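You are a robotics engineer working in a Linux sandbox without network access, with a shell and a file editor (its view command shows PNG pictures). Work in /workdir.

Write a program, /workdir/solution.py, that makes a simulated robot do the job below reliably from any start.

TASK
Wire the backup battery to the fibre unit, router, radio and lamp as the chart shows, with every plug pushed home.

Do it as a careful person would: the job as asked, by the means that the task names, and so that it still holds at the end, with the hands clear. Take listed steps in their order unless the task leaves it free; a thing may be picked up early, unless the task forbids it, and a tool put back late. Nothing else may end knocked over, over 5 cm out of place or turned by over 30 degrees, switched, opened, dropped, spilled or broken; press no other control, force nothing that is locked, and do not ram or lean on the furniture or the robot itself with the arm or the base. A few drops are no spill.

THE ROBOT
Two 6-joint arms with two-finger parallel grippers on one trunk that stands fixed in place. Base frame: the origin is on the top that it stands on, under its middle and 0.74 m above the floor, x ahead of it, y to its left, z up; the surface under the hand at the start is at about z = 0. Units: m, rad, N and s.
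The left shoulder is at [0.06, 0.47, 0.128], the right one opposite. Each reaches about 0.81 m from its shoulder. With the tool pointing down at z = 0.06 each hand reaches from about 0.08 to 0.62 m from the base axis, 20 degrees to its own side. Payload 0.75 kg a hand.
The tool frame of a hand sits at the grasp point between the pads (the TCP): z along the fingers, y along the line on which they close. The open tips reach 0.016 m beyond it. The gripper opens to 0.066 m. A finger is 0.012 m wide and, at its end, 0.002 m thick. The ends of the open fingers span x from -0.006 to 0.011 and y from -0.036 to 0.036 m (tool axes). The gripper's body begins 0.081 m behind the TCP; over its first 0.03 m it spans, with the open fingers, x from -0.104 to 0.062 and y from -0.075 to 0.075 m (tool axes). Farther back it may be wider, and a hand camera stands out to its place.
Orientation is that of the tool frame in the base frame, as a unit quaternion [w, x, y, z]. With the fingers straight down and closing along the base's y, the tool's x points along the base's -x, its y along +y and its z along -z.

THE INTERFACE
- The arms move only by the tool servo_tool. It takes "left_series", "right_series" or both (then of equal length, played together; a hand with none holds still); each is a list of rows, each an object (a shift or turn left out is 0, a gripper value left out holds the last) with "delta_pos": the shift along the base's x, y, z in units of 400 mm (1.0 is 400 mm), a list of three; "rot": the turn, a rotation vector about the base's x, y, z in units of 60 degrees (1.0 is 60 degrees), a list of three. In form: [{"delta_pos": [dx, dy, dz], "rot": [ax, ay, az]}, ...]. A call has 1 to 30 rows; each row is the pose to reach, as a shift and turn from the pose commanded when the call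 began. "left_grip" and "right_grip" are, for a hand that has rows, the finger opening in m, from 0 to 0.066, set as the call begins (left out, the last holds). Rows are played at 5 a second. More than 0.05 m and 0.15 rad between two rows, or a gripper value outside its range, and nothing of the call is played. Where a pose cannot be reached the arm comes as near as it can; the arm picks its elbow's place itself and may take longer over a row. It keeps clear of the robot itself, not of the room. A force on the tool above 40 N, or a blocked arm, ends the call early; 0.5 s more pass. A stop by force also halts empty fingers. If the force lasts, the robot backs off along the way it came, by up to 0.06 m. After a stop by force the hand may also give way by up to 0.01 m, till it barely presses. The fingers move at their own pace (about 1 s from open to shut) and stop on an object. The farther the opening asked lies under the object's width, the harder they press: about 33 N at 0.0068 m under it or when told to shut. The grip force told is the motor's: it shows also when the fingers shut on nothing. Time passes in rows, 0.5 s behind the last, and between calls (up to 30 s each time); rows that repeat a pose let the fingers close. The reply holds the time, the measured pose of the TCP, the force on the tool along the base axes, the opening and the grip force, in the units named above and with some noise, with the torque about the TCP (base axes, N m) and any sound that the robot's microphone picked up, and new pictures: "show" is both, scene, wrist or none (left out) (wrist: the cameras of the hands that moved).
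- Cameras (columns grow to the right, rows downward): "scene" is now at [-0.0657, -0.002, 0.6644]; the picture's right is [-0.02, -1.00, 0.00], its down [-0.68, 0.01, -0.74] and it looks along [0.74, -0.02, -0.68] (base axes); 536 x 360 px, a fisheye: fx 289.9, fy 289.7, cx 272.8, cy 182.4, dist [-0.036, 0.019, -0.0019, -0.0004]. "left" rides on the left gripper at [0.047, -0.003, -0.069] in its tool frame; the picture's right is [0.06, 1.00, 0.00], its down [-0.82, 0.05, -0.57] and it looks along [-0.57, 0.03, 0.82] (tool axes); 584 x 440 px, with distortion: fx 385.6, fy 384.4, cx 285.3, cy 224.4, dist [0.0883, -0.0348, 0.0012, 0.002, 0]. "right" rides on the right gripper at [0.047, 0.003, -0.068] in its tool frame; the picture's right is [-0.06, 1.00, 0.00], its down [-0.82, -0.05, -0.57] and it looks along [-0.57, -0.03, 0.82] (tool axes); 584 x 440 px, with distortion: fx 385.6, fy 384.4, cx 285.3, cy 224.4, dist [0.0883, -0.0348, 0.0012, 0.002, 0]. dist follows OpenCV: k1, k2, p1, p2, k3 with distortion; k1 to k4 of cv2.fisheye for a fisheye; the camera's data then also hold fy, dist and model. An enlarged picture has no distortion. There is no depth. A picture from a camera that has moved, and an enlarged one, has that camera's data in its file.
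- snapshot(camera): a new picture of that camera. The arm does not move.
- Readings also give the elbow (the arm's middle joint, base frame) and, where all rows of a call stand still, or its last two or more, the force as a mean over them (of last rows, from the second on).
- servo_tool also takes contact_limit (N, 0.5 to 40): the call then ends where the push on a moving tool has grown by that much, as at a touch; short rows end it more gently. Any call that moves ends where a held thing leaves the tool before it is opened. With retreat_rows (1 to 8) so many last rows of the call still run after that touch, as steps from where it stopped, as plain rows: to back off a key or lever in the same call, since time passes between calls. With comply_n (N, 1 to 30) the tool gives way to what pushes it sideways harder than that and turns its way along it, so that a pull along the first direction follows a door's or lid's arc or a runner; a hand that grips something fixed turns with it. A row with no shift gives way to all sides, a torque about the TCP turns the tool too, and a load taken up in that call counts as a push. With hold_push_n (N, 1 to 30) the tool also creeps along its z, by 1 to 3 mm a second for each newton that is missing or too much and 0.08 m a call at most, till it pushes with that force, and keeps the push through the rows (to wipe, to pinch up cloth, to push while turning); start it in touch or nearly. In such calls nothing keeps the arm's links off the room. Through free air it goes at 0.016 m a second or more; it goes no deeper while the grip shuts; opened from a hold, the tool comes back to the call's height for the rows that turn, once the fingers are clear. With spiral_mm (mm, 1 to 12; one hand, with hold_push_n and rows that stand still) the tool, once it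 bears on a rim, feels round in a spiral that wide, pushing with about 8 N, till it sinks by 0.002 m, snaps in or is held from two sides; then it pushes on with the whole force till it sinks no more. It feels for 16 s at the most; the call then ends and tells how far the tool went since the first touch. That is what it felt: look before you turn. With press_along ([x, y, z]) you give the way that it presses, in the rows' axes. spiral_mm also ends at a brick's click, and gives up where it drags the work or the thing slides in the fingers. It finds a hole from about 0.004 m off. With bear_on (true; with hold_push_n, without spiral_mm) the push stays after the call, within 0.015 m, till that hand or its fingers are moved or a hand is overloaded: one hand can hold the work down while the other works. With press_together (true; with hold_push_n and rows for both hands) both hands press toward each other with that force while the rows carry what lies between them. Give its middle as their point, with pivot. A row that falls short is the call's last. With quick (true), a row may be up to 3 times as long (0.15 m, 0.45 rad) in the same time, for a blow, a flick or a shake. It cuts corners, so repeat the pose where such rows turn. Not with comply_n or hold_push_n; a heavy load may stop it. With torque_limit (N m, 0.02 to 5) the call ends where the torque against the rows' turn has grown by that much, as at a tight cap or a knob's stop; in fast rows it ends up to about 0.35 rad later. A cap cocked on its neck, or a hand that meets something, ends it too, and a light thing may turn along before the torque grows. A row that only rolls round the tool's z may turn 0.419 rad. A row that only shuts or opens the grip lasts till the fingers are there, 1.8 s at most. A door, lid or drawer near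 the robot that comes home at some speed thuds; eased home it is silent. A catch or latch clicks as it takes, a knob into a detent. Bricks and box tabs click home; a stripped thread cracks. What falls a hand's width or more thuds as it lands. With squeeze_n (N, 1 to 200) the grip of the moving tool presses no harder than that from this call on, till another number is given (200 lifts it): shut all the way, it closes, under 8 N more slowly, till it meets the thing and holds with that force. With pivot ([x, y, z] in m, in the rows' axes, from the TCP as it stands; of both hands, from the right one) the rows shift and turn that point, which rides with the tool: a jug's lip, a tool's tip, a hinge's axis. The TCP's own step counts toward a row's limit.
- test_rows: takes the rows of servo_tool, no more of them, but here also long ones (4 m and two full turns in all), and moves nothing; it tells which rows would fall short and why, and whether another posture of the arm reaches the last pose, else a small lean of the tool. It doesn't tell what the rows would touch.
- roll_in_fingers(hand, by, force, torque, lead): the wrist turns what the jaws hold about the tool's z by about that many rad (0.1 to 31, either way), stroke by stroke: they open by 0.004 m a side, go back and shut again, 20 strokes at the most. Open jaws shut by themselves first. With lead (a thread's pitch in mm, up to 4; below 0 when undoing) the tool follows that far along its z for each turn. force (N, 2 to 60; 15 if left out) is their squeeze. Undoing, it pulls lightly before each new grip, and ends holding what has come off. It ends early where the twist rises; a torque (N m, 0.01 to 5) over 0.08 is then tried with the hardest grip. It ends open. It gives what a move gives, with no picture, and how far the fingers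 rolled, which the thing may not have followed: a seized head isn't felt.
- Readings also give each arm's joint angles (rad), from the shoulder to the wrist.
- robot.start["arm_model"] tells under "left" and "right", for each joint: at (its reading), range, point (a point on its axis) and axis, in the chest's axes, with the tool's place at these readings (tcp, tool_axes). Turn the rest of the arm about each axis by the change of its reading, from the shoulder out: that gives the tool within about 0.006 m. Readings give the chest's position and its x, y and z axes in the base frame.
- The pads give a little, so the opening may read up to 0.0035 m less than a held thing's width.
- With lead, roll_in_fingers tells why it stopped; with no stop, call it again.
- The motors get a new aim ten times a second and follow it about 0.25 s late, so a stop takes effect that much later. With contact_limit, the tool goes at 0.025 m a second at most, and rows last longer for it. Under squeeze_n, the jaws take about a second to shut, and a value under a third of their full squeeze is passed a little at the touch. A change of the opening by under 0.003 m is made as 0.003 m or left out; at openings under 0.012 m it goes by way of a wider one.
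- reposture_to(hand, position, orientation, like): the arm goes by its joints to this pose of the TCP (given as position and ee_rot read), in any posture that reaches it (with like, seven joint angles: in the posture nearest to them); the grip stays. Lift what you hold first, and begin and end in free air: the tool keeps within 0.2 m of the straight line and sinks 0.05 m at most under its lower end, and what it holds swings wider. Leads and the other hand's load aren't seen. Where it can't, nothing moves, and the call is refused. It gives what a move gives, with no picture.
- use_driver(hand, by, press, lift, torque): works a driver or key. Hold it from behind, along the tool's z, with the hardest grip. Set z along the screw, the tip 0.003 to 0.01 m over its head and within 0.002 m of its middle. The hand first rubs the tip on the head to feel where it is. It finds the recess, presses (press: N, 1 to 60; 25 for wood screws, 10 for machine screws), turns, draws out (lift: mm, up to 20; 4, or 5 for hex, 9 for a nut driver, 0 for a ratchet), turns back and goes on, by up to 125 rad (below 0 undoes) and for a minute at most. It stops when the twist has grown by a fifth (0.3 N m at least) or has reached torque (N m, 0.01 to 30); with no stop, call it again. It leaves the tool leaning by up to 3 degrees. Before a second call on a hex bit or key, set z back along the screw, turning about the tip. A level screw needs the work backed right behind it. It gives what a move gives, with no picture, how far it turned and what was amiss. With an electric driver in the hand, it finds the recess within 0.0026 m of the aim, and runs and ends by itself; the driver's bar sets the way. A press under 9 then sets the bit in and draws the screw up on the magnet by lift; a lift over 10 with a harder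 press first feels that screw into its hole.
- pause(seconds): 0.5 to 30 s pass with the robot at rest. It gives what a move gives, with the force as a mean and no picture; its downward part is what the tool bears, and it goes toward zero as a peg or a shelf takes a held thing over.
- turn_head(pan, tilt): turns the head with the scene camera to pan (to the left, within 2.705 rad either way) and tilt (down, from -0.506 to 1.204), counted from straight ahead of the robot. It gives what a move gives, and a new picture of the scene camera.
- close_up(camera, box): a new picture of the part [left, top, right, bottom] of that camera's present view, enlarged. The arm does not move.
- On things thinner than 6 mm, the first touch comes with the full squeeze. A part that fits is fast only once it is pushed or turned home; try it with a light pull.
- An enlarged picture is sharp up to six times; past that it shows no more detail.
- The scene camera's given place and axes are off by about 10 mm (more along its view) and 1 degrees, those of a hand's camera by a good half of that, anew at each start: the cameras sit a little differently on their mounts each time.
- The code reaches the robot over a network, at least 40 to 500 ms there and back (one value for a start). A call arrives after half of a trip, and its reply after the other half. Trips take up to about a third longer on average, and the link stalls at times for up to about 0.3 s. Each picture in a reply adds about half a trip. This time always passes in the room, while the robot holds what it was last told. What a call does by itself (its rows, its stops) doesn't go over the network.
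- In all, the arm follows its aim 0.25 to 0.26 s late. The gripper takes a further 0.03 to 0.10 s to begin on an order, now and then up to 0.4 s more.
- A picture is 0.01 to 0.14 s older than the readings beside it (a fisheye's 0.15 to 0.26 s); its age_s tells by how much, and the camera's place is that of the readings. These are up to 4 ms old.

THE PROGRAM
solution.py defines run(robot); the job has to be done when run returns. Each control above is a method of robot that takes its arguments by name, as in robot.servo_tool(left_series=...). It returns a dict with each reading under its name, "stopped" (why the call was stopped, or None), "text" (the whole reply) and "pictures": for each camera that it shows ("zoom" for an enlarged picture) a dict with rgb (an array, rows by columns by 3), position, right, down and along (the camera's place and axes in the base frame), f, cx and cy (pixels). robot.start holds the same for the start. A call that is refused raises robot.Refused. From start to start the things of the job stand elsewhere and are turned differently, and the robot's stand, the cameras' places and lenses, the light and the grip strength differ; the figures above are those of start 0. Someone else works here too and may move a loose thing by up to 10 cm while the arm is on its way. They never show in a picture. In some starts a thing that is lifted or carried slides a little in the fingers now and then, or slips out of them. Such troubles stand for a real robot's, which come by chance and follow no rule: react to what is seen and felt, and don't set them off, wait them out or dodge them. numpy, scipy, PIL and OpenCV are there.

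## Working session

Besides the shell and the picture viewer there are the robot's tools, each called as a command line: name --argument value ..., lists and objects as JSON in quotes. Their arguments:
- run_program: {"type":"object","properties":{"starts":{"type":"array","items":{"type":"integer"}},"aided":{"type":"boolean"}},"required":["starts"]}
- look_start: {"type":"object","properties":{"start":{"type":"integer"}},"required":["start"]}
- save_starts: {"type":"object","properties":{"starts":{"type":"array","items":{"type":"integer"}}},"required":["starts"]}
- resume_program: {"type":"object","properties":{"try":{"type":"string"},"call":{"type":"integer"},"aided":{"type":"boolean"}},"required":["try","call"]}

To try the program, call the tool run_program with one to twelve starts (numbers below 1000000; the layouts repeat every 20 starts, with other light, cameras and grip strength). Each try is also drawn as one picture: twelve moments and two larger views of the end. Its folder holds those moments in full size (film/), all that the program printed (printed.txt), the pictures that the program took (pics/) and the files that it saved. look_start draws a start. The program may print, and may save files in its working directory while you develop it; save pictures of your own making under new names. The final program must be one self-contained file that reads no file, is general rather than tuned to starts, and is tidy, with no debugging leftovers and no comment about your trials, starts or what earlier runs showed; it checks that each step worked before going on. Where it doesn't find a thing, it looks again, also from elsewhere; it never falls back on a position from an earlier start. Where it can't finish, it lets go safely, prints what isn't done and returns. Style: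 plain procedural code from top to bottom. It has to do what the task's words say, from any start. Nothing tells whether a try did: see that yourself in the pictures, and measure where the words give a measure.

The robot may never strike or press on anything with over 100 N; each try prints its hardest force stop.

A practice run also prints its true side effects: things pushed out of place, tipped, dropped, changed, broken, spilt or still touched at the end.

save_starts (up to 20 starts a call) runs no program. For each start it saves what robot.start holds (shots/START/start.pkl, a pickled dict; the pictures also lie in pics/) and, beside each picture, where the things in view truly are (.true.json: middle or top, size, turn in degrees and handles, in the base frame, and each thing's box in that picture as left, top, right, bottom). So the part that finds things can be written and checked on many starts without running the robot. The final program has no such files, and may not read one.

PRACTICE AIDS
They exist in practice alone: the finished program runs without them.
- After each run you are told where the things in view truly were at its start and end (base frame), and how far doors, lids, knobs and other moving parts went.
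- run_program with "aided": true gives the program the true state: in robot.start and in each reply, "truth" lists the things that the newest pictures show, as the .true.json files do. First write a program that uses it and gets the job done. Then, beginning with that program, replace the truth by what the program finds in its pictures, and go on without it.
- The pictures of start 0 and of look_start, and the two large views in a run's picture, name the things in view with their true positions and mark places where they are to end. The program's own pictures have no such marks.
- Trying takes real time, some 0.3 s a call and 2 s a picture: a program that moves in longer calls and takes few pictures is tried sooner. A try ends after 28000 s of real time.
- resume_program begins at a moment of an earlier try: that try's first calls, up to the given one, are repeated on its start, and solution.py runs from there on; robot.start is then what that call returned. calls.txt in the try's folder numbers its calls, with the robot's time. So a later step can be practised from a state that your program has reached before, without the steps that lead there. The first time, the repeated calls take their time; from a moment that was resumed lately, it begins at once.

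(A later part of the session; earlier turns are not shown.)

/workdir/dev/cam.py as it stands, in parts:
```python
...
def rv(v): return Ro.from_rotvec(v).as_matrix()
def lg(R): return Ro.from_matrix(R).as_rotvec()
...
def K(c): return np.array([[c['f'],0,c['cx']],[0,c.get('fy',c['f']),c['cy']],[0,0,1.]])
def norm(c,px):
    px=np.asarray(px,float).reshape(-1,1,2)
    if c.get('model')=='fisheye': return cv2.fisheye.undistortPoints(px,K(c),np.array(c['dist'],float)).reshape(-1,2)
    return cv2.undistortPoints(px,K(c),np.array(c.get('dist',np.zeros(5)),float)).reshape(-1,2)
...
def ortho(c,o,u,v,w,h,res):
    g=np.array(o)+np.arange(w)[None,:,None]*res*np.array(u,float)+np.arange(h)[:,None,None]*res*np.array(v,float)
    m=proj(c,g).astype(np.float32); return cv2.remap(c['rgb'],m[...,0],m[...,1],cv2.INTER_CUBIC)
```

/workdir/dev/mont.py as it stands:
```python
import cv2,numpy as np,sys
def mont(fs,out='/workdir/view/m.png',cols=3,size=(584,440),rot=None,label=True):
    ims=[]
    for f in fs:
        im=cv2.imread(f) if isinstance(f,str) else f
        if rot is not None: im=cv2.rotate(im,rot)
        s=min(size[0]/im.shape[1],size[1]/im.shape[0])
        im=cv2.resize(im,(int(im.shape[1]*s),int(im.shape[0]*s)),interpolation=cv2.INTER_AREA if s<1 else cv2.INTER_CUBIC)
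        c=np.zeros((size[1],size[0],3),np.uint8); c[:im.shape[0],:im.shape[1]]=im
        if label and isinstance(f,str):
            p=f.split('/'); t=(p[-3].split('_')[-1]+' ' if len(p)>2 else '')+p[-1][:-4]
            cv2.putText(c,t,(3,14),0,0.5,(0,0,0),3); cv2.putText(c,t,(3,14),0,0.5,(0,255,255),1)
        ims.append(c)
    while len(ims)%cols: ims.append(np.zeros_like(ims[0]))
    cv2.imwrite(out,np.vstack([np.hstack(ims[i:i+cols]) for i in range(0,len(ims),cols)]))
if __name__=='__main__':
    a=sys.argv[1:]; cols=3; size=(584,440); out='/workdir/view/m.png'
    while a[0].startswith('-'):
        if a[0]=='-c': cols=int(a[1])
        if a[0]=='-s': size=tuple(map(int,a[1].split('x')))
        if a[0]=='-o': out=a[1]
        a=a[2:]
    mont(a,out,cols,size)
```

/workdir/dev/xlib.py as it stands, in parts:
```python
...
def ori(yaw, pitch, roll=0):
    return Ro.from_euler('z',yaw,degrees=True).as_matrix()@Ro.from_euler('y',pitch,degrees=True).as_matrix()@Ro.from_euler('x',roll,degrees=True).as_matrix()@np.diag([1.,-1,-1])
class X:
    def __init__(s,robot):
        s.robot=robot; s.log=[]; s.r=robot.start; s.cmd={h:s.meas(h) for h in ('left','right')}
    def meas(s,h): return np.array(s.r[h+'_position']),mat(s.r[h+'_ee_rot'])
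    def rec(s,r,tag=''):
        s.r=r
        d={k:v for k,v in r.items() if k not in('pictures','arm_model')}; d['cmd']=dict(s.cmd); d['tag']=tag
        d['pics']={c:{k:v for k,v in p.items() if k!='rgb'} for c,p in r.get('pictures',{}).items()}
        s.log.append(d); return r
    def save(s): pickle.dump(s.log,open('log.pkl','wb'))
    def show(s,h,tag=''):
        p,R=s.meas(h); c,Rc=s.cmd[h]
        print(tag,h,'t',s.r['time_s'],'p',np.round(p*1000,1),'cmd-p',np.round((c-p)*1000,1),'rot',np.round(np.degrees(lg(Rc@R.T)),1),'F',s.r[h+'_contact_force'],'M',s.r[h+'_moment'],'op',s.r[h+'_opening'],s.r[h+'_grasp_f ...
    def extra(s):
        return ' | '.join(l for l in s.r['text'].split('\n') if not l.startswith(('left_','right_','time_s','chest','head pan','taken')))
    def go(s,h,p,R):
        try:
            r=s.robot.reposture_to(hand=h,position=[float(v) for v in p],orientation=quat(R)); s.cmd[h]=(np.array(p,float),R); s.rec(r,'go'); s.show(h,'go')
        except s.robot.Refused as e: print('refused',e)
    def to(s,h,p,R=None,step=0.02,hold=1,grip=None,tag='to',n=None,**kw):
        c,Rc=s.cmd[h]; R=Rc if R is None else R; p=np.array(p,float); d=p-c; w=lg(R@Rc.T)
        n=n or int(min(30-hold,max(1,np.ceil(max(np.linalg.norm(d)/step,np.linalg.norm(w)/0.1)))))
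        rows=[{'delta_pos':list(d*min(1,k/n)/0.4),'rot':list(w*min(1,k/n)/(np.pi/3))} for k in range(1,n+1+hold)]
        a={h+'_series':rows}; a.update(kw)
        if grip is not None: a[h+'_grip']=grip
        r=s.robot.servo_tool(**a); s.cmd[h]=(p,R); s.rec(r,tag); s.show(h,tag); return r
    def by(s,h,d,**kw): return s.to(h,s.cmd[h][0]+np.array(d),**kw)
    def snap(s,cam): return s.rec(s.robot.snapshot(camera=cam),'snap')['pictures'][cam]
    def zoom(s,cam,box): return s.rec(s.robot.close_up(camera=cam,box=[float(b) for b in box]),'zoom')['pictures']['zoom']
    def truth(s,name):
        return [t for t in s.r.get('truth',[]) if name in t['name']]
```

View /workdir/view/m.png

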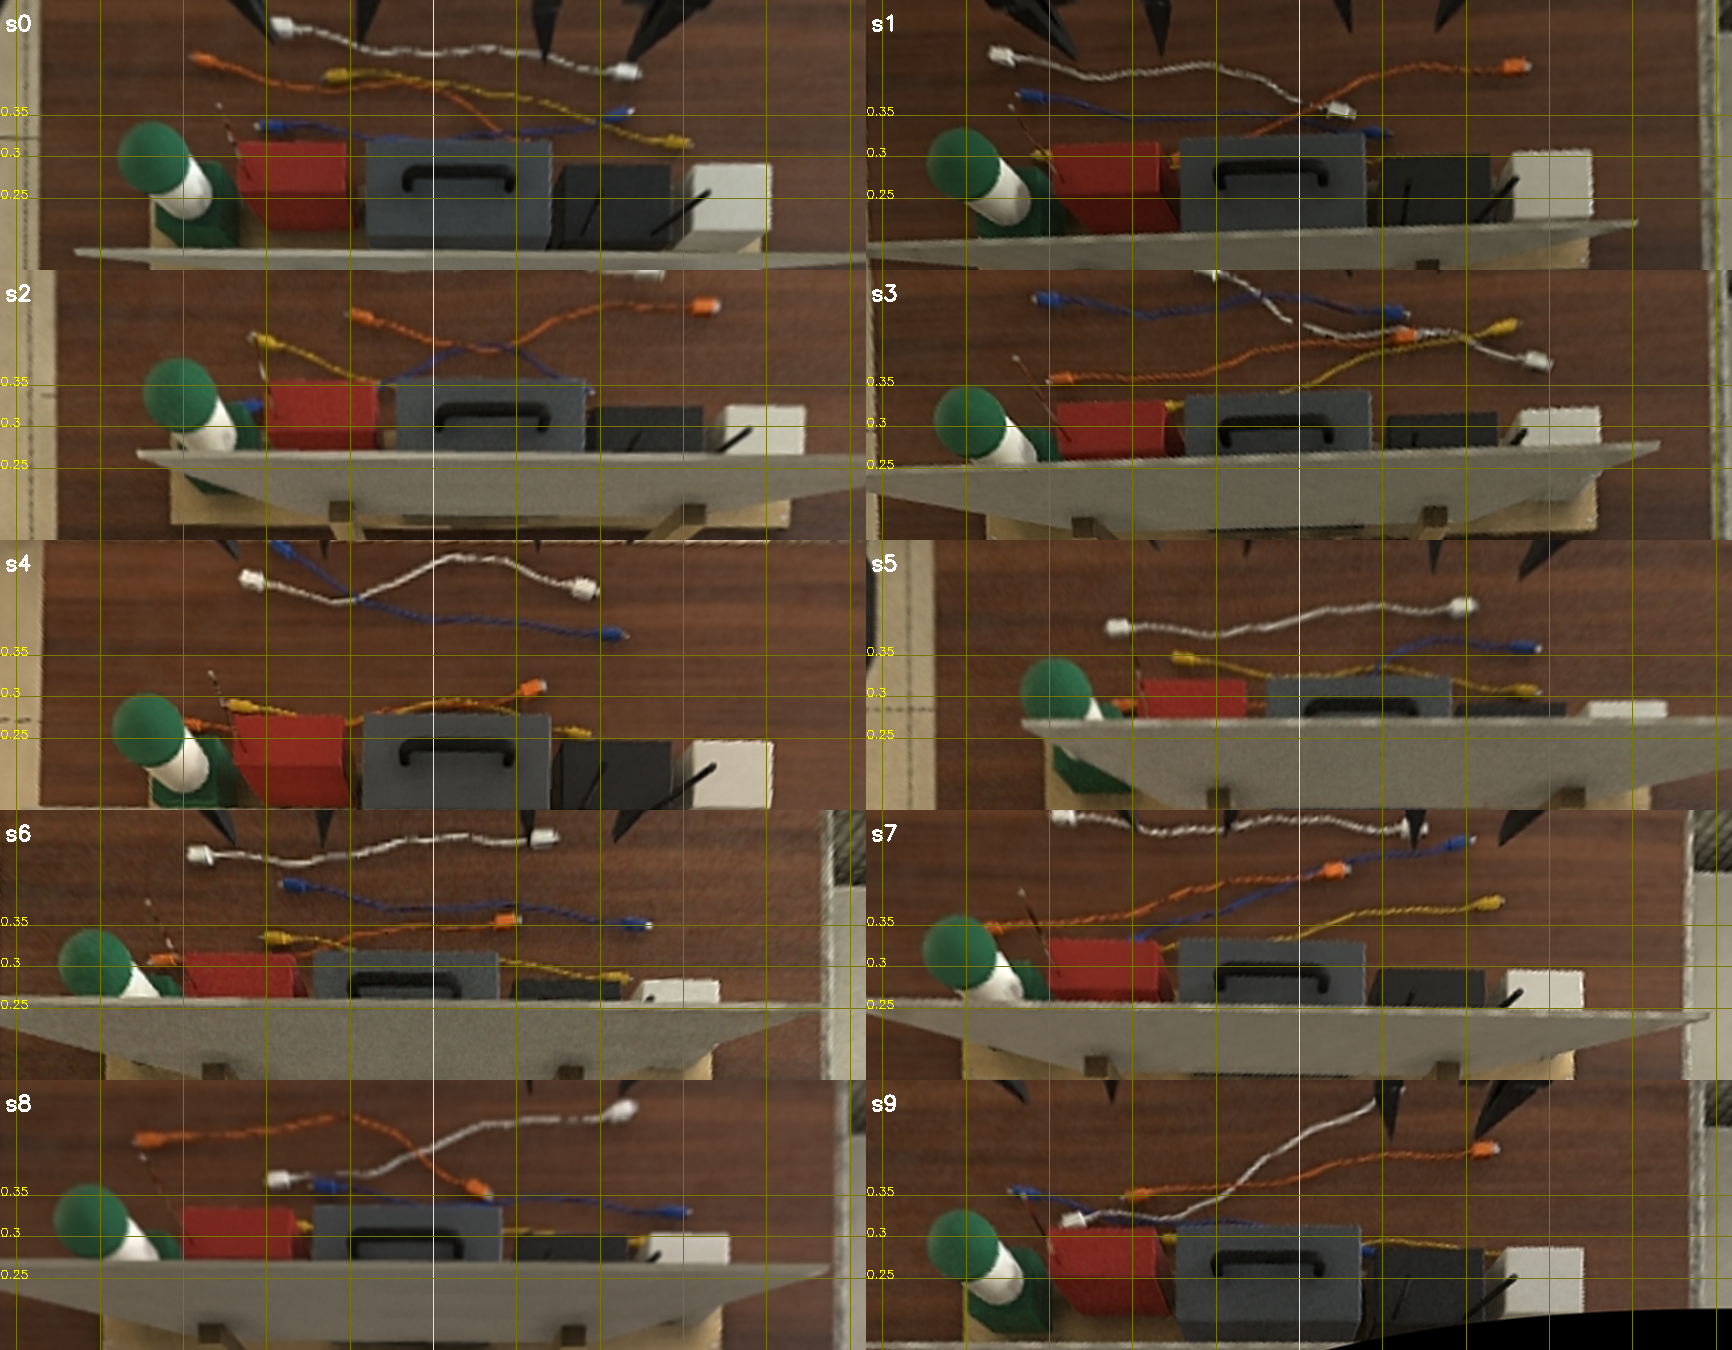

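```bash
cd /workdir; cat > dev/xvis.py <<'EOF'
def mk(p):
    c=dict(p); u,_,vt=np.linalg.svd(np.c_[p['right'],p['down'],p['along']]); c['R']=u@vt; c['p']=np.array(p['position']); return c
def cmask(rgb,col):
    hsv=cv2.cvtColor(rgb,cv2.COLOR_RGB2HSV); H,S,V=[hsv[...,i].astype(int) for i in range(3)]
    if col=='white': return (S<60)&(V>150)
    if col=='blue': return (H>100)&(H<125)&(S>120)&(V>60)
    if col=='yellow': return (H>19)&(H<35)&(S>140)&(V>110)
    return (H>5)&(H<19)&(S>175)&(V>170)
def findplug(c,col,near):
    res=0.0004; o=np.array([near[0]-0.06,near[1]-0.06,0.007])
    im=ortho(c,o,(1,0,0),(0,1,0),300,300,res); m=cmask(im,col).astype(np.uint8)
    m=cv2.morphologyEx(m,cv2.MORPH_OPEN,cv2.getStructuringElement(cv2.MORPH_ELLIPSE,(23,23)))
    n,lab,st,ce=cv2.connectedComponentsWithStats(m)
    k=min([k for k in range(1,n) if st[k,4]<5000],key=lambda k:np.linalg.norm(ce[k]-150))
    P=np.argwhere(lab==k)[:,::-1]*res; w,v=np.linalg.eigh(np.cov(P.T)); d=v[:,1]
    return o+np.r_[ce[k]*res,0],d,np.sqrt(12*w)
def settle(x,h,p,R,tol=0.0015,n=4):
    for k in range(n):
        pm,Rm=x.meas(h); e=p-pm; w=lg(R@Rm.T)
        if np.linalg.norm(e)<tol and np.linalg.norm(w)<0.015: break
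        x.to(h,x.cmd[h][0]+e,rv(w)@x.cmd[h][1],tag='settle')
def grasp(x,h,col,near,yaw,pitch,back=0.0,grip=0.036):
    near=np.array(near,float)
    R=ori(yaw,pitch)
    x.to(h,near+[0,0,0.09]-R[:,2]*0.011,R,grip=0.05,step=0.03,tag='above')
    for hz in (0.05,0.03):
        c=mk(x.snap(h)); near,d,sz=findplug(c,col,near)
        a=np.degrees(np.arctan2(d[1],d[0])); yaw=yaw+(a-yaw+90)%180-90; R=ori(yaw,pitch); print('plug',near,yaw,sz)
        g=near+back*np.array([np.cos(np.radians(yaw)),np.sin(np.radians(yaw)),0])-R[:,2]*0.011-R[:,0]*0.002
        x.to(h,x.cmd[h][0]+g+[0,0,hz]-x.meas(h)[0],R,grip=grip,tag='near'); settle(x,h,g+[0,0,hz],R)
    x.snap(h)
    for k in range(12):
        z0=x.meas(h)[0][2]
        e=g-x.meas(h)[0]
        x.by(h,[e[0],e[1],-0.006],tag='down')
        if z0<g[2]+0.012 and z0-x.meas(h)[0][2]<0.002: break
    x.snap(h)
    x.by(h,[0,0,0.004],grip=0.0,hold=6,tag='shut'); x.snap(h)
    print([(t['name'],t['centre'],t['yaw'],t['tilt']) for t in x.truth(col) if 'plug' in t['name']])
    return yaw
def tr(x,col): print('TRUTH',[(t['name'],t['centre'],t.get('yaw'),t.get('tilt')) for t in x.truth(col) if 'plug' in t['name']])
EOF
cat > dev/e4.py <<'EOF'
def run(robot):
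    x=X(robot)
    x.go('left',(0.42,0.35,0.2),ori(180,0))
    h='right'
    x.go(h,(0.45,-0.28,0.2),ori(-97,0))
    yaw=grasp(x,h,'white',(0.485,-0.26,0.007),-97,0)
    x.by(h,[0,0,0.05],tag='lift'); x.snap(h); tr(x,'white'); x.zoom(h,[190,100,390,250])
    x.to(h,(0.47,-0.17,0.07),ori(-180,0),tag='turn'); x.snap(h); x.snap('scene'); tr(x,'white')
    x.by(h,[0,0,-0.05],tag='put'); x.snap(h);tr(x,'white')
    x.by(h,[0,0,0],grip=0.04,hold=5,tag='open'); x.snap(h);tr(x,'white')
    x.by(h,[0,0,0.1],tag='up'); x.snap(h);tr(x,'white')
    x.zoom('scene',[170,170,400,300])
    x.save()
EOF
(cat dev/xlib.py dev/kin2.py; sed -n '/^def K(/,$p' dev/cam.py; cat dev/xvis.py dev/e4.py) | sed "s/, s.extra())/, s.extra().split('joints allow')[0][:-5])/" > solution.py
```

```text
(no output)
```

run_program --starts '[0]' --aided true

```text
start 0: the program crashed; ended at 6 s after 4 calls; force stops 0; side effects: none; picture: runs/009_start0/film.png
truly, at the start (base frame, m): yellow lead middle [0.447, -0.094, 0.003]; yellow round plug middle [0.478, 0.149, 0.006], turned 7.0 degrees; yellow round plug middle [0.386, -0.333, 0.006], turned 170.0 degrees; blue lead middle [0.4, -0.004, 0.004]; blue round plug middle [0.407, 0.242, 0.006], turned 3.0 degrees; blue round plug middle [0.424, -0.248, 0.006], turned -162.0 degrees; white lead middle [0.516, -0.017, 0.003]; white flat plug middle [0.485, -0.26, 0.005], turned 173.0 degrees; white small flat plug middle [0.548, 0.226, 0.005], turned -7.0 degrees; orange lead middle [0.457, 0.096, 0.003]; orange flat plug middle [0.377, -0.128, 0.005], turned 148.0 degrees
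truly, at the end (base frame, m): yellow lead middle [0.447, -0.094, 0.003]; yellow round plug middle [0.478, 0.149, 0.006], turned 7.0 degrees; yellow round plug middle [0.386, -0.333, 0.006], turned 170.0 degrees; blue lead middle [0.4, -0.004, 0.004]; blue round plug middle [0.407, 0.242, 0.006], turned 3.0 degrees; blue round plug middle [0.424, -0.248, 0.006], turned -162.0 degrees; white lead middle [0.516, -0.017, 0.003]; white flat plug middle [0.485, -0.26, 0.005], turned 173.0 degrees; white small flat plug middle [0.548, 0.226, 0.005], turned -7.0 degrees; orange lead middle [0.457, 0.096, 0.003]; orange flat plug middle [0.377, -0.128, 0.005], turned 148.0 degrees
go left t 1.6 p [420.8 349.1 190.1] cmd-p [-0.8  0.9  9.9] rot [-0.5 -1.5 -0. ] F [9.8, -3.0, 1.6] M [0.06, 0.19, 0.0] op 0.066 0.1  
go right t 4.0 p [ 449.4 -279.3  197.3] cmd-p [ 0.6 -0.7  2.7] rot [ 0.4 -0.4  0.2] F [2.9, 2.1, 4.4] M [-0.2, 0.23, -0.02] op 0.066 0.1  
above right t 5.6 p [ 484.4 -262.8  105.5] cmd-p [0.6 2.8 2.5] rot [ 0.3 -0.3  0.2] F [1.6, 0.1, 4.1] M [-0.23, 0.21, 0.02] op 0.0499 0.0  r
plug [ 0.4913 -0.2619  0.007 ] -97.85228108723953 [0.0163 0.0278]
Traceback (most recent call last):
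  File "solution.py", line 154, in run
    yaw=grasp(x,h,'white',(0.485,-0.26,0.007),-97,0)
  File "solution.py", line 137, in grasp
    x.to(h,x.cmd[h][0]+g+[0,0,hz]-x.meas(h)[0],R,grip=grip,tag='near'); settle(x,h,g+[0,0,hz],R)
                                  ~~~~~~^^^
  File "solution.py", line 24, in meas
    def meas(s,h): return np.array(s.r[h+'_position']),mat(s.r[h+'_ee_rot'])
                                   ~~~^^^^^^^^^^^^^^^
KeyError: 'right_position'
```

```bash
cd /workdir; cat runs/009_start0/printed.txt; python3 dev/mont.py -c 4 -s 440x332 $(ls runs/009_start0/pics/*.png | grep -v 000_ )
```

```text
go left t 1.6 p [420.8 349.1 190.1] cmd-p [-0.8  0.9  9.9] rot [-0.5 -1.5 -0. ] F [9.8, -3.0, 1.6] M [0.06, 0.19, 0.0] op 0.066 0.1  
go right t 4.0 p [ 449.4 -279.3  197.3] cmd-p [ 0.6 -0.7  2.7] rot [ 0.4 -0.4  0.2] F [2.9, 2.1, 4.4] M [-0.2, 0.23, -0.02] op 0.066 0.1  
above right t 5.6 p [ 484.4 -262.8  105.5] cmd-p [0.6 2.8 2.5] rot [ 0.3 -0.3  0.2] F [1.6, 0.1, 4.1] M [-0.23, 0.21, 0.02] op 0.0499 0.0  r
plug [ 0.4913 -0.2619  0.007 ] -97.85228108723953 [0.0163 0.0278]
Traceback (most recent call last):
  File "solution.py", line 154, in run
    yaw=grasp(x,h,'white',(0.485,-0.26,0.007),-97,0)
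  File "solution.py", line 137, in grasp
    x.to(h,x.cmd[h][0]+g+[0,0,hz]-x.meas(h)[0],R,grip=grip,tag='near'); settle(x,h,g+[0,0,hz],R)
                                  ~~~~~~^^^
  File "solution.py", line 24, in meas
    def meas(s,h): return np.array(s.r[h+'_position']),mat(s.r[h+'_ee_rot'])
                                   ~~~^^^^^^^^^^^^^^^
KeyError: 'right_position'
```

View /workdir/view/m.png

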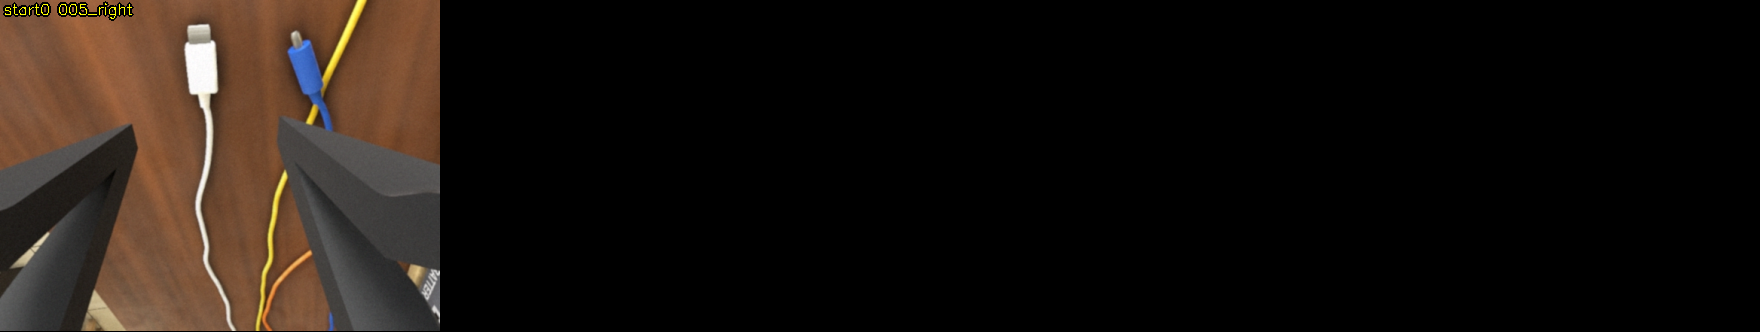

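```bash
cd /workdir; sed -i "s/^        s.r=r$/        s.r={**s.r,**r}/" dev/xlib.py; cat > dev/mk.sh <<'EOF'
#!/bin/bash
cd /workdir
(cat dev/xlib.py dev/kin2.py; sed -n '/^def K(/,$p' dev/cam.py; cat dev/xvis.py dev/$1) | sed "s/, s.extra())/, s.extra())/" > solution.py
EOF
chmod +x dev/mk.sh; sed -i "s/if not l.startswith((/if 'joints allow' not in l and not l.startswith((/" dev/xlib.py; dev/mk.sh e4.py
```

```text
(no output)
```

run_program --starts '[0]' --aided true

```text
start 0: the program ran to its end; ended at 37 s after 36 calls; force stops 0; side effects: none; picture: runs/010_start0/film.png
truly, at the start (base frame, m): yellow lead middle [0.447, -0.094, 0.003]; yellow round plug middle [0.478, 0.149, 0.006], turned 7.0 degrees; yellow round plug middle [0.386, -0.333, 0.006], turned 170.0 degrees; blue lead middle [0.4, -0.004, 0.004]; blue round plug middle [0.407, 0.242, 0.006], turned 3.0 degrees; blue round plug middle [0.424, -0.248, 0.006], turned -162.0 degrees; white lead middle [0.516, -0.017, 0.003]; white flat plug middle [0.485, -0.26, 0.005], turned 173.0 degrees; white small flat plug middle [0.548, 0.226, 0.005], turned -7.0 degrees; orange lead middle [0.457, 0.096, 0.003]; orange flat plug middle [0.377, -0.128, 0.005], turned 148.0 degrees
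truly, at the end (base frame, m): yellow lead middle [0.447, -0.094, 0.003]; yellow round plug middle [0.478, 0.149, 0.006], turned 7.0 degrees; yellow round plug middle [0.386, -0.333, 0.006], turned 170.0 degrees; blue lead middle [0.4, -0.004, 0.004]; blue round plug middle [0.407, 0.242, 0.006], turned 3.0 degrees; blue round plug middle [0.424, -0.248, 0.006], turned -162.0 degrees; white lead middle [0.552, -0.009, 0.003]; white flat plug middle [0.466, -0.178, 0.005], turned 106.0 degrees; white small flat plug middle [0.547, 0.222, 0.005], turned -6.0 degrees; orange lead middle [0.457, 0.096, 0.003]; orange flat plug middle [0.377, -0.128, 0.005], turned 148.0 degrees; orange round plug middle [0.499, 0.335, 0.006], turned -14.0 degrees
 0. ] F [2.5, 0.8, 4.6] M [-0.09, 0.27, -0.05] op 0.0361 0.0  
down right t 16.1 p [ 490.1 -261.4   42.6] cmd-p [1.6 0.2 1.5] rot [ 0.3 -0.2  0. ] F [2.3, 1.1, 4.3] M [-0.04, 0.3, -0.02] op 0.0361 0.0  
down right t 17.1 p [ 489.7 -261.6   35.3] cmd-p [2.2 0.3 2.8] rot [ 0.5 -0.4  0. ] F [1.7, 0.5, 3.6] M [-0.07, 0.33, -0.01] op 0.0361 0.1  
down right t 18.2 p [ 490.3 -261.5   29.5] cmd-p [2.2 0.3 2.6] rot [ 0.5 -0.4  0. ] F [0.2, 0.4, 2.8] M [-0.08, 0.24, 0.03] op 0.0361 0.1  
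down right t 19.2 p [ 490.7 -261.3   23.7] cmd-p [1.8 0.1 2.4] rot [ 0.3 -0.2  0. ] F [1.4, 1.4, 3.8] M [-0.1, 0.24, -0.01] op 0.0361 0.0  
down right t 20.2 p [ 490.7 -261.4   17.2] cmd-p [1.3 0.  2.9] rot [ 0.3 -0.2  0. ] F [1.5, 0.3, 3.3] M [-0.06, 0.29, 0.0] op 0.0361 0.0  
down right t 21.3 p [ 491.  -261.3   15.7] cmd-p [ 0.6 -0.2 -1.6] rot [ 0.3 -0.   0.2] F [1.3, 1.0, 13.5] M [-0.27, 0.13, -0.13] op 0.0352 0.0  
shut right t 23.8 p [ 493.7 -263.2   15.8] cmd-p [-2.1  1.7  2.3] rot [-0.2  0.2  0.2] F [1.1, 0.5, 3.8] M [0.18, -0.34, -0.04] op 0.0159 32.7  
[('white flat plug', [0.494, -0.262, 0.005], 171.0, 90), ('white small flat plug', [0.548, 0.225, 0.005], -8.0, 90)]
lift right t 25.4 p [ 486.8 -265.7   46.8] cmd-p [ 4.8  4.2 21.3] rot [ 1.1 -2.3  0. ] F [1.0, 0.3, -7.0] M [0.11, -0.26, 0.01] op 0.0159 32.9  
TRUTH [('white flat plug', [0.486, -0.264, 0.037], 171.0, 91), ('white small flat plug', [0.547, 0.222, 0.005], -7.0, 90)]
turn right t 29.7 p [ 467.3 -173.7   62.1] cmd-p [2.7 3.7 7.9] rot [ 0.7 -0.8 -0.5] F [-10.7, -8.1, -1.2] M [-0.11, 0.05, 0.02] op 0.0159 33.1  
TRUTH [('white flat plug', [0.467, -0.174, 0.052], 90.0, 96), ('white small flat plug', [0.547, 0.222, 0.005], -6.0, 90)]
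put right t 31.6 p [ 469.1 -172.6   17.3] cmd-p [0.9 2.6 2.7] rot [ 0.3 -0.3  0.1] F [-0.5, -1.0, 4.6] M [-0.16, 0.07, 0.06] op 0.0159 33.6  
TRUTH [('white flat plug', [0.469, -0.173, 0.007], 89.0, 95), ('white small flat plug', [0.547, 0.222, 0.005], -6.0, 90)]
open right t 34.1 p [ 468.9 -172.3   16.1] cmd-p [1.1 2.3 3.9] rot [ 0.3 -0.5  0.1] F [-1.0, -1.0, 3.7] M [-0.21, 0.18, 0.05] op 0.0398 0.0  
TRUTH [('white flat plug', [0.466, -0.178, 0.005], 106.0, 90), ('white small flat plug', [0.547, 0.222, 0.005], -6.0, 90)]
up right t 36.2 p [ 467.3 -173.4   97.2] cmd-p [ 2.7  3.4 22.8] rot [ 1.6 -2.1  0.2] F [0.9, -0.4, -6.2] M [0.17, -0.23, 0.03] op 0.0398 0.1  
TRUTH [('white flat plug', [0.466, -0.178, 0.005], 106.0, 90), ('white small flat plug', [0.547, 0.222, 0.005], -6.0, 90)]
```

```bash
cd /workdir; cat runs/010_start0/printed.txt; python3 dev/mont.py -c 4 -s 440x332 $(ls runs/010_start0/pics/*.png | grep -v 000_ )
```

```text
go left t 1.6 p [420.8 349.1 190.1] cmd-p [-0.8  0.9  9.9] rot [-0.5 -1.5 -0. ] F [9.8, -3.0, 1.6] M [0.06, 0.19, 0.0] op 0.066 0.1  
go right t 4.0 p [ 449.4 -279.3  197.3] cmd-p [ 0.6 -0.7  2.7] rot [ 0.4 -0.4  0.2] F [2.9, 2.1, 4.4] M [-0.2, 0.23, -0.02] op 0.066 0.1  
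above right t 5.6 p [ 484.4 -262.8  105.5] cmd-p [0.6 2.8 2.5] rot [ 0.3 -0.3  0.2] F [1.6, 0.1, 4.1] M [-0.23, 0.21, 0.02] op 0.0499 0.0  
plug [ 0.4913 -0.2619  0.007 ] -97.85228108723953 [0.0163 0.0278]
near right t 7.1 p [ 491.7 -258.4   67.8] cmd-p [0.5 1.3 2.7] rot [ 0.4 -0.4 -0.3] F [0.5, 0.3, 4.2] M [-0.2, 0.2, 0.0] op 0.0361 0.0  
settle right t 8.1 p [ 491.1 -258.7   63.8] cmd-p [1.  0.1 6.9] rot [ 0.7 -0.8 -0.3] F [5.3, 3.3, 2.9] M [-0.08, 0.26, 0.01] op 0.0361 0.0  
settle right t 9.2 p [ 490.7 -260.3   62.8] cmd-p [ 1.9  0.5 12.1] rot [ 0.8 -1.4  0. ] F [8.4, 4.9, -0.2] M [-0.1, 0.04, 0.03] op 0.0361 0.0  
settle right t 10.2 p [ 490.6 -260.4   62.9] cmd-p [ 2.9  1.  17.2] rot [ 0.9 -2.1  0.1] F [10.2, 5.8, -1.5] M [-0.02, 0.17, -0.04] op 0.0361 0.1  
settle right t 11.3 p [ 491.1 -260.8   65.5] cmd-p [ 3.4  1.9 19.7] rot [ 1.1 -2.3 -0.1] F [4.4, 1.7, -4.4] M [0.14, -0.19, -0.04] op 0.0361 0.0  
plug [ 0.49   -0.2635  0.007 ] -97.37001558160904 [0.0157 0.0344]
near right t 12.7 p [ 489.7 -261.7   61. ] cmd-p [4.  2.1 6.7] rot [ 0.6 -1.   0. ] F [-9.5, -3.8, -0.2] M [0.05, -0.07, -0.04] op 0.0361 0.1  
settle right t 13.7 p [ 493.  -260.1   52.6] cmd-p [1.3 0.7 2.1] rot [ 0.4 -0.4  0. ] F [1.5, 1.0, 3.8] M [-0.11, 0.29, -0.04] op 0.0361 0.1  
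settle right t 14.8 p [ 490.2 -261.1   47. ] cmd-p [1.4 0.3 3.1] rot [ 0.5 -0.4  0. ] F [2.5, 0.8, 4.6] M [-0.09, 0.27, -0.05] op 0.0361 0.0  
down right t 16.1 p [ 490.1 -261.4   42.6] cmd-p [1.6 0.2 1.5] rot [ 0.3 -0.2  0. ] F [2.3, 1.1, 4.3] M [-0.04, 0.3, -0.02] op 0.0361 0.0  
down right t 17.1 p [ 489.7 -261.6   35.3] cmd-p [2.2 0.3 2.8] rot [ 0.5 -0.4  0. ] F [1.7, 0.5, 3.6] M [-0.07, 0.33, -0.01] op 0.0361 0.1  
down right t 18.2 p [ 490.3 -261.5   29.5] cmd-p [2.2 0.3 2.6] rot [ 0.5 -0.4  0. ] F [0.2, 0.4, 2.8] M [-0.08, 0.24, 0.03] op 0.0361 0.1  
down right t 19.2 p [ 490.7 -261.3   23.7] cmd-p [1.8 0.1 2.4] rot [ 0.3 -0.2  0. ] F [1.4, 1.4, 3.8] M [-0.1, 0.24, -0.01] op 0.0361 0.0  
down right t 20.2 p [ 490.7 -261.4   17.2] cmd-p [1.3 0.  2.9] rot [ 0.3 -0.2  0. ] F [1.5, 0.3, 3.3] M [-0.06, 0.29, 0.0] op 0.0361 0.0  
down right t 21.3 p [ 491.  -261.3   15.7] cmd-p [ 0.6 -0.2 -1.6] rot [ 0.3 -0.   0.2] F [1.3, 1.0, 13.5] M [-0.27, 0.13, -0.13] op 0.0352 0.0  
shut right t 23.8 p [ 493.7 -263.2   15.8] cmd-p [-2.1  1.7  2.3] rot [-0.2  0.2  0.2] F [1.1, 0.5, 3.8] M [0.18, -0.34, -0.04] op 0.0159 32.7  
[('white flat plug', [0.494, -0.262, 0.005], 171.0, 90), ('white small flat plug', [0.548, 0.225, 0.005], -8.0, 90)]
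lift right t 25.4 p [ 486.8 -265.7   46.8] cmd-p [ 4.8  4.2 21.3] rot [ 1.1 -2.3  0. ] F [1.0, 0.3, -7.0] M [0.11, -0.26, 0.01] op 0.0159 32.9  
TRUTH [('white flat plug', [0.486, -0.264, 0.037], 171.0, 91), ('white small flat plug', [0.547, 0.222, 0.005], -7.0, 90)]
turn right t 29.7 p [ 467.3 -173.7   62.1] cmd-p [2.7 3.7 7.9] rot [ 0.7 -0.8 -0.5] F [-10.7, -8.1, -1.2] M [-0.11, 0.05, 0.02] op 0.0159 33.1  
TRUTH [('white flat plug', [0.467, -0.174, 0.052], 90.0, 96), ('white small flat plug', [0.547, 0.222, 0.005], -6.0, 90)]
put right t 31.6 p [ 469.1 -172.6   17.3] cmd-p [0.9 2.6 2.7] rot [ 0.3 -0.3  0.1] F [-0.5, -1.0, 4.6] M [-0.16, 0.07, 0.06] op 0.0159 33.6  
TRUTH [('white flat plug', [0.469, -0.173, 0.007], 89.0, 95), ('white small flat plug', [0.547, 0.222, 0.005], -6.0, 90)]
open right t 34.1 p [ 468.9 -172.3   16.1] cmd-p [1.1 2.3 3.9] rot [ 0.3 -0.5  0.1] F [-1.0, -1.0, 3.7] M [-0.21, 0.18, 0.05] op 0.0398 0.0  
TRUTH [('white flat plug', [0.466, -0.178, 0.005], 106.0, 90), ('white small flat plug', [0.547, 0.222, 0.005], -6.0, 90)]
up right t 36.2 p [ 467.3 -173.4   97.2] cmd-p [ 2.7  3.4 22.8] rot [ 1.6 -2.1  0.2] F [0.9, -0.4, -6.2] M [0.17, -0.23, 0.03] op 0.0398 0.1  
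TRUTH [('white flat plug', [0.466, -0.178, 0.005], 106.0, 90), ('white small flat plug', [0.547, 0.222, 0.005], -6.0, 90)]
```

View /workdir/view/m.png

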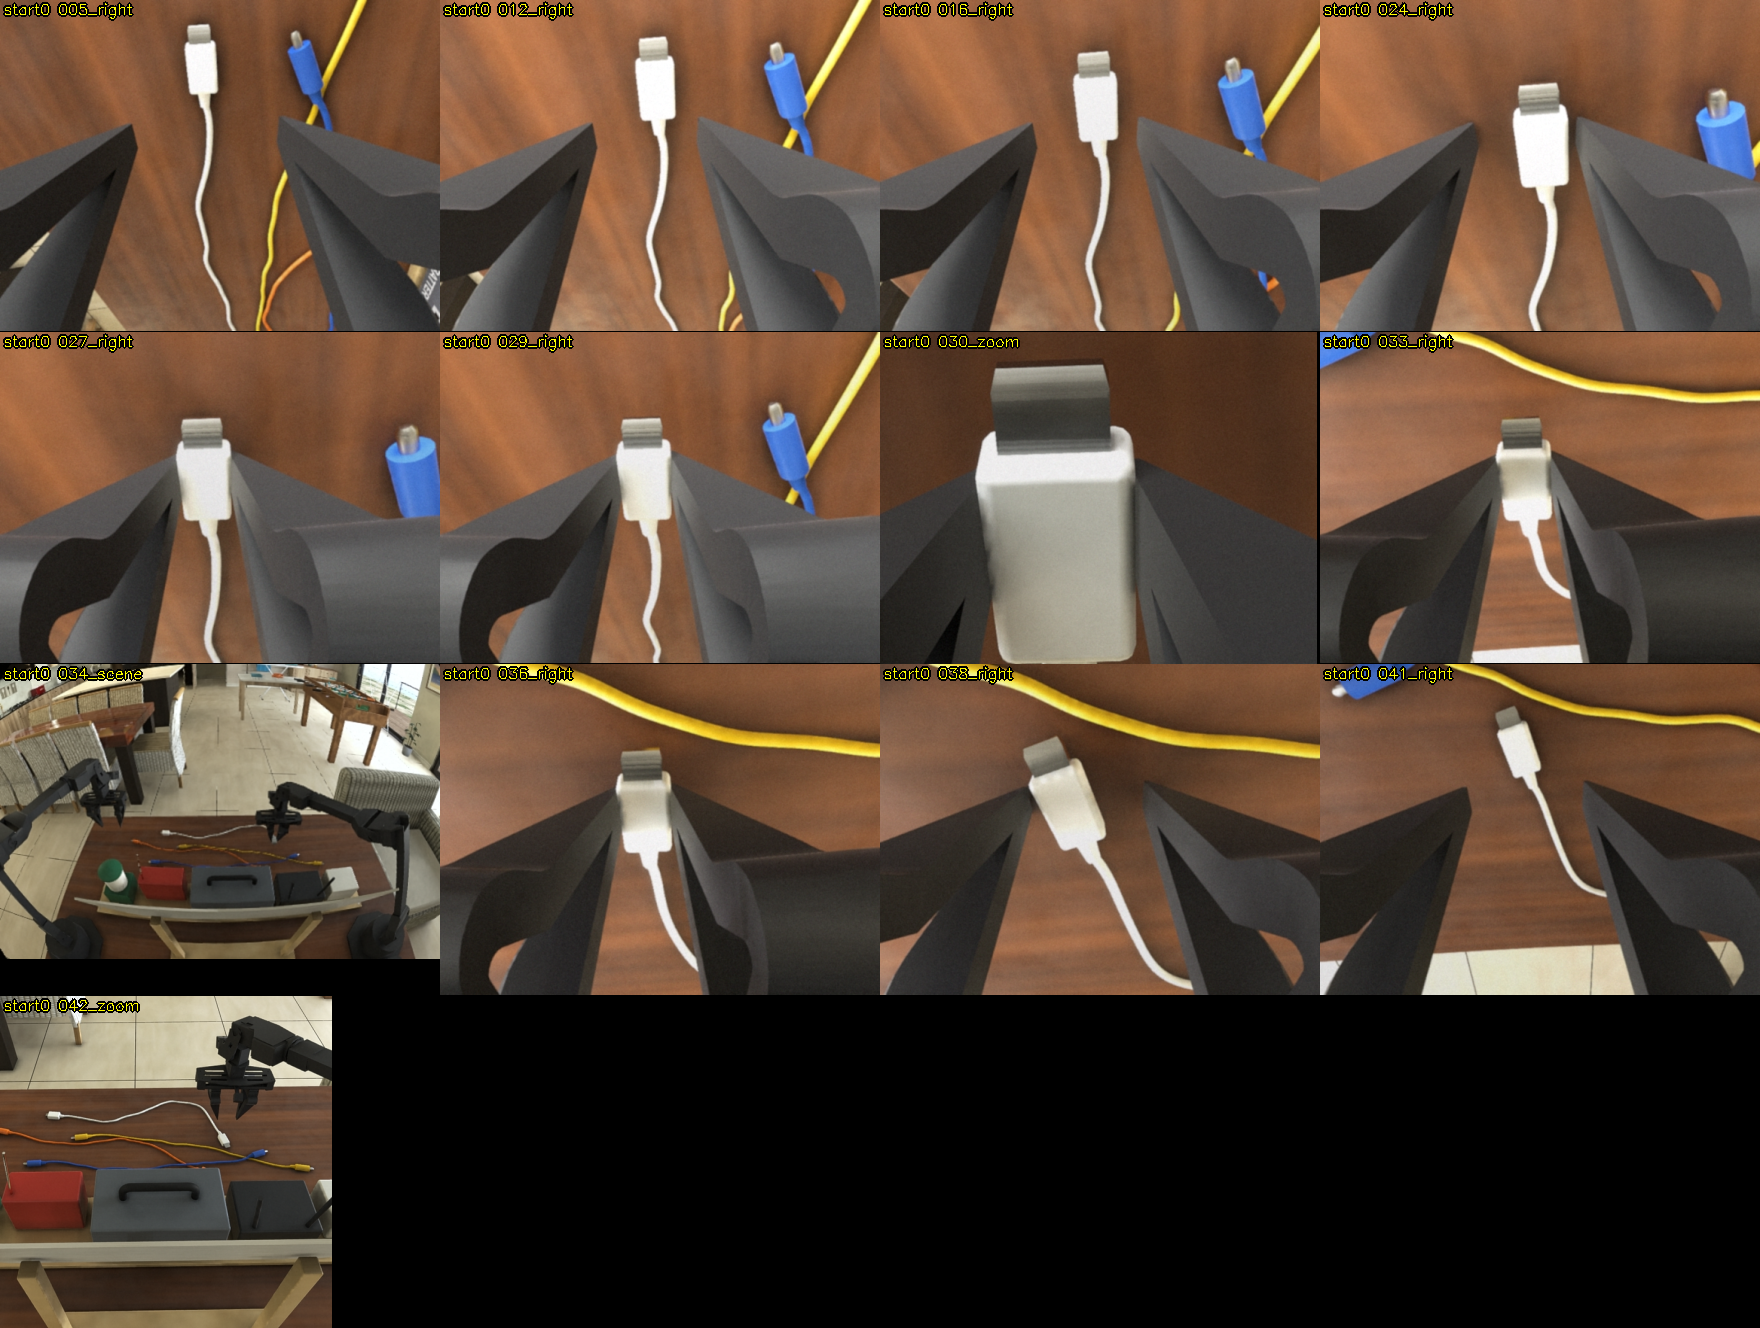

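```bash
cd /workdir; tail -3 runs/010_start0/calls.txt; cat > dev/e5.py <<'EOF'
def run(robot):
    x=X(robot); x.rec(robot.pause(seconds=0.5))
    h='right'
    x.go(h,(0.46,-0.18,0.15),ori(-90,0))
    x.go(h,(0.46,-0.18,0.12),ori(16,12))
    yaw=grasp(x,h,'white',(0.466,-0.178,0.007),16,12,back=0.002)
    x.zoom(h,[200,120,380,255])
    x.by(h,[0,0,0.06],tag='lift'); x.snap(h); tr(x,'white'); x.zoom(h,[200,120,380,255])
    x.to(h,(0.385,0.004,0.065),ori(0,12),tag='carry'); x.snap(h); tr(x,'white'); x.zoom(h,[200,120,380,255]); x.zoom(h,[200,200,380,335])
    x.by(h,[-0.02,0,0],tag='near'); x.snap(h); tr(x,'white'); x.zoom(h,[200,140,380,275])
    x.zoom('scene',[170,170,400,300])
    x.save()
EOF
python3 - <<'EOF'
import re
s=open('/workdir/dev/xlib.py').read()
s=s.replace("s.robot=robot; s.log=[]; s.r=robot.start; s.cmd","s.robot=robot; s.log=[]; s.r=robot.start if 'left_position' in robot.start else robot.pause(seconds=0.5); s.cmd")
open('/workdir/dev/xlib.py','w').write(s)
EOF
dev/mk.sh e5.py
```

```text
34 36.2 s servo_tool
35 36.3 s snapshot
36 36.5 s close_up
```

resume_program --try "runs/010_start0" --call 35 --aided true

```text
start 0: the program ran to its end; ended at 71 s after 39 calls; force stops 0; side effects: bk white lead a is still touched; picture: runs/011_start0/film.png
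truly, at the start (base frame, m): yellow lead middle [0.447, -0.094, 0.003]; yellow round plug middle [0.478, 0.149, 0.006], turned 7.0 degrees; yellow round plug middle [0.386, -0.333, 0.006], turned 170.0 degrees; blue lead middle [0.4, -0.004, 0.004]; blue round plug middle [0.407, 0.242, 0.006], turned 3.0 degrees; blue round plug middle [0.424, -0.248, 0.006], turned -162.0 degrees; white lead middle [0.516, -0.017, 0.003]; white flat plug middle [0.485, -0.26, 0.005], turned 173.0 degrees; white small flat plug middle [0.548, 0.226, 0.005], turned -7.0 degrees; orange lead middle [0.457, 0.096, 0.003]; orange flat plug middle [0.377, -0.128, 0.005], turned 148.0 degrees
truly, at the end (base frame, m): yellow lead middle [0.447, -0.094, 0.003]; yellow round plug middle [0.478, 0.149, 0.006], turned 7.0 degrees; yellow round plug middle [0.386, -0.333, 0.006], turned 170.0 degrees; blue lead middle [0.4, -0.004, 0.004]; blue round plug middle [0.407, 0.242, 0.006], turned 3.0 degrees; blue round plug middle [0.424, -0.248, 0.006], turned -162.0 degrees; white lead middle [0.537, 0.033, 0.008]; white flat plug middle [0.366, -0.017, 0.034], turned 92.0 degrees; white small flat plug middle [0.548, 0.225, 0.005], turned 20.0 degrees; orange lead middle [0.457, 0.096, 0.003]; orange flat plug middle [0.377, -0.128, 0.005], turned 148.0 degrees; orange round plug middle [0.499, 0.335, 0.006], turned -14.0 degrees
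, 0.0] op 0.0359 0.0  
settle right t 52.9 p [ 465.  -179.1   46.6] cmd-p [1.1 4.2 6.6] rot [ 0.7 -0.9  0.1] F [-13.1, -9.4, -0.3] M [0.08, -0.26, 0.0] op 0.0359 0.0  
settle right t 54.0 p [ 465.9 -177.6   46.5] cmd-p [1.7 3.4 8.3] rot [ 0.7 -1.  -0.1] F [0.1, 0.8, 0.7] M [-0.1, 0.27, 0.04] op 0.0359 0.0  
down right t 55.3 p [ 467.  -176.9   44.1] cmd-p [1.2 1.9 4.7] rot [ 0.4 -0.5  0.1] F [5.6, 3.5, 2.8] M [-0.1, 0.26, -0.03] op 0.0359 0.0  
down right t 56.3 p [ 466.1 -177.3   38.4] cmd-p [1.6 0.8 4.4] rot [ 0.4 -0.5  0.1] F [4.2, 3.2, 3.4] M [-0.08, 0.29, -0.04] op 0.0359 0.1  
down right t 57.3 p [ 466.4 -177.4   34.6] cmd-p [ 1.7 -0.2  2.2] rot [ 0.2 -0.3 -0. ] F [2.0, 2.0, 3.7] M [-0.08, 0.23, -0.05] op 0.0359 0.0  
down right t 58.4 p [ 466.3 -177.2   28.4] cmd-p [ 2.  -1.4  2.4] rot [ 0.2 -0.3 -0. ] F [2.6, 1.7, 3.7] M [-0.07, 0.24, -0.03] op 0.0359 0.1  
down right t 59.4 p [ 466.8 -179.1   22.1] cmd-p [ 1.7 -0.7  2.7] rot [ 0.4 -0.4 -0. ] F [1.8, 1.4, 3.5] M [-0.06, 0.3, 0.01] op 0.0359 0.1  
down right t 60.5 p [ 466.9 -179.2   17.2] cmd-p [1.3 0.2 1.6] rot [ 0.4 -0.4 -0. ] F [1.8, 1.4, 6.1] M [-0.18, 0.21, -0.02] op 0.0359 0.1  
down right t 61.5 p [ 467. -179.   17.] cmd-p [ 0.8  0.8 -4.2] rot [ 0.3 -0.1  0.4] F [3.4, 3.8, 17.3] M [-0.43, 0.18, -0.06] op 0.0359 0.2  
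shut right t 63.8 p [ 470.1 -187.1   16.3] cmd-p [-2.3  8.9  0.5] rot [ 0.6 -0.5  1.1] F [-4.6, -5.3, 10.4] M [-0.1, -0.05, -0.09] op 0.0159 33.2  
[('white flat plug', [0.467, -0.187, 0.006], 103.0, 90), ('white small flat plug', [0.547, 0.222, 0.005], -6.0, 90)]
lift right t 65.7 p [ 464.2 -182.3   54.4] cmd-p [ 3.6  4.1 22.4] rot [ 1.6 -2.2 -0. ] F [0.1, -0.1, -6.2] M [0.23, -0.21, -0.02] op 0.0159 33.1  
TRUTH [('white flat plug', [0.461, -0.182, 0.044], 105.0, 92), ('white small flat plug', [0.547, 0.222, 0.005], -6.0, 90)]
carry right t 68.9 p [390.2 -12.9  58.5] cmd-p [-5.2 16.9  6.5] rot [ 0.7 -0.1 -1.5] F [-6.0, -8.5, -0.4] M [0.12, -0.25, -0.04] op 0.0159 33.1  right hand out of reach, approached as far as the arm can: row 11 (row 11: the arm is stretched; short by 0.016 m and 0.017 rad)
TRUTH [('white flat plug', [0.388, -0.015, 0.049], 92.0, 92), ('white small flat plug', [0.548, 0.225, 0.005], 16.0, 90)]
near right t 70.8 p [369.3 -15.2  43.1] cmd-p [-4.3 19.2 21.9] rot [ 1.9 -1.2 -1.5] F [17.2, 22.5, -0.7] M [-0.21, 0.15, 0.03] op 0.0159 32.7  
TRUTH [('white flat plug', [0.366, -0.017, 0.034], 92.0, 93), ('white small flat plug', [0.548, 0.225, 0.005], 20.0, 90)]
```

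```bash
cd /workdir; ls runs/011_start0/pics/*.png | tr '\n' ' '; python3 dev/mont.py -c 3 $(ls runs/011_start0/pics/*.png | tail -12 )
```

```text
runs/011_start0/pics/042_right.png runs/011_start0/pics/048_right.png runs/011_start0/pics/055_right.png runs/011_start0/pics/062_right.png runs/011_start0/pics/071_right.png runs/011_start0/pics/074_right.png runs/011_start0/pics/075_zoom.png runs/011_start0/pics/077_right.png runs/011_start0/pics/078_zoom.png runs/011_start0/pics/081_right.png runs/011_start0/pics/082_zoom.png runs/011_start0/pics/083_zoom.png runs/011_start0/pics/085_right.png runs/011_start0/pics/086_zoom.png runs/011_start0/pics/087_zoom.png 
```

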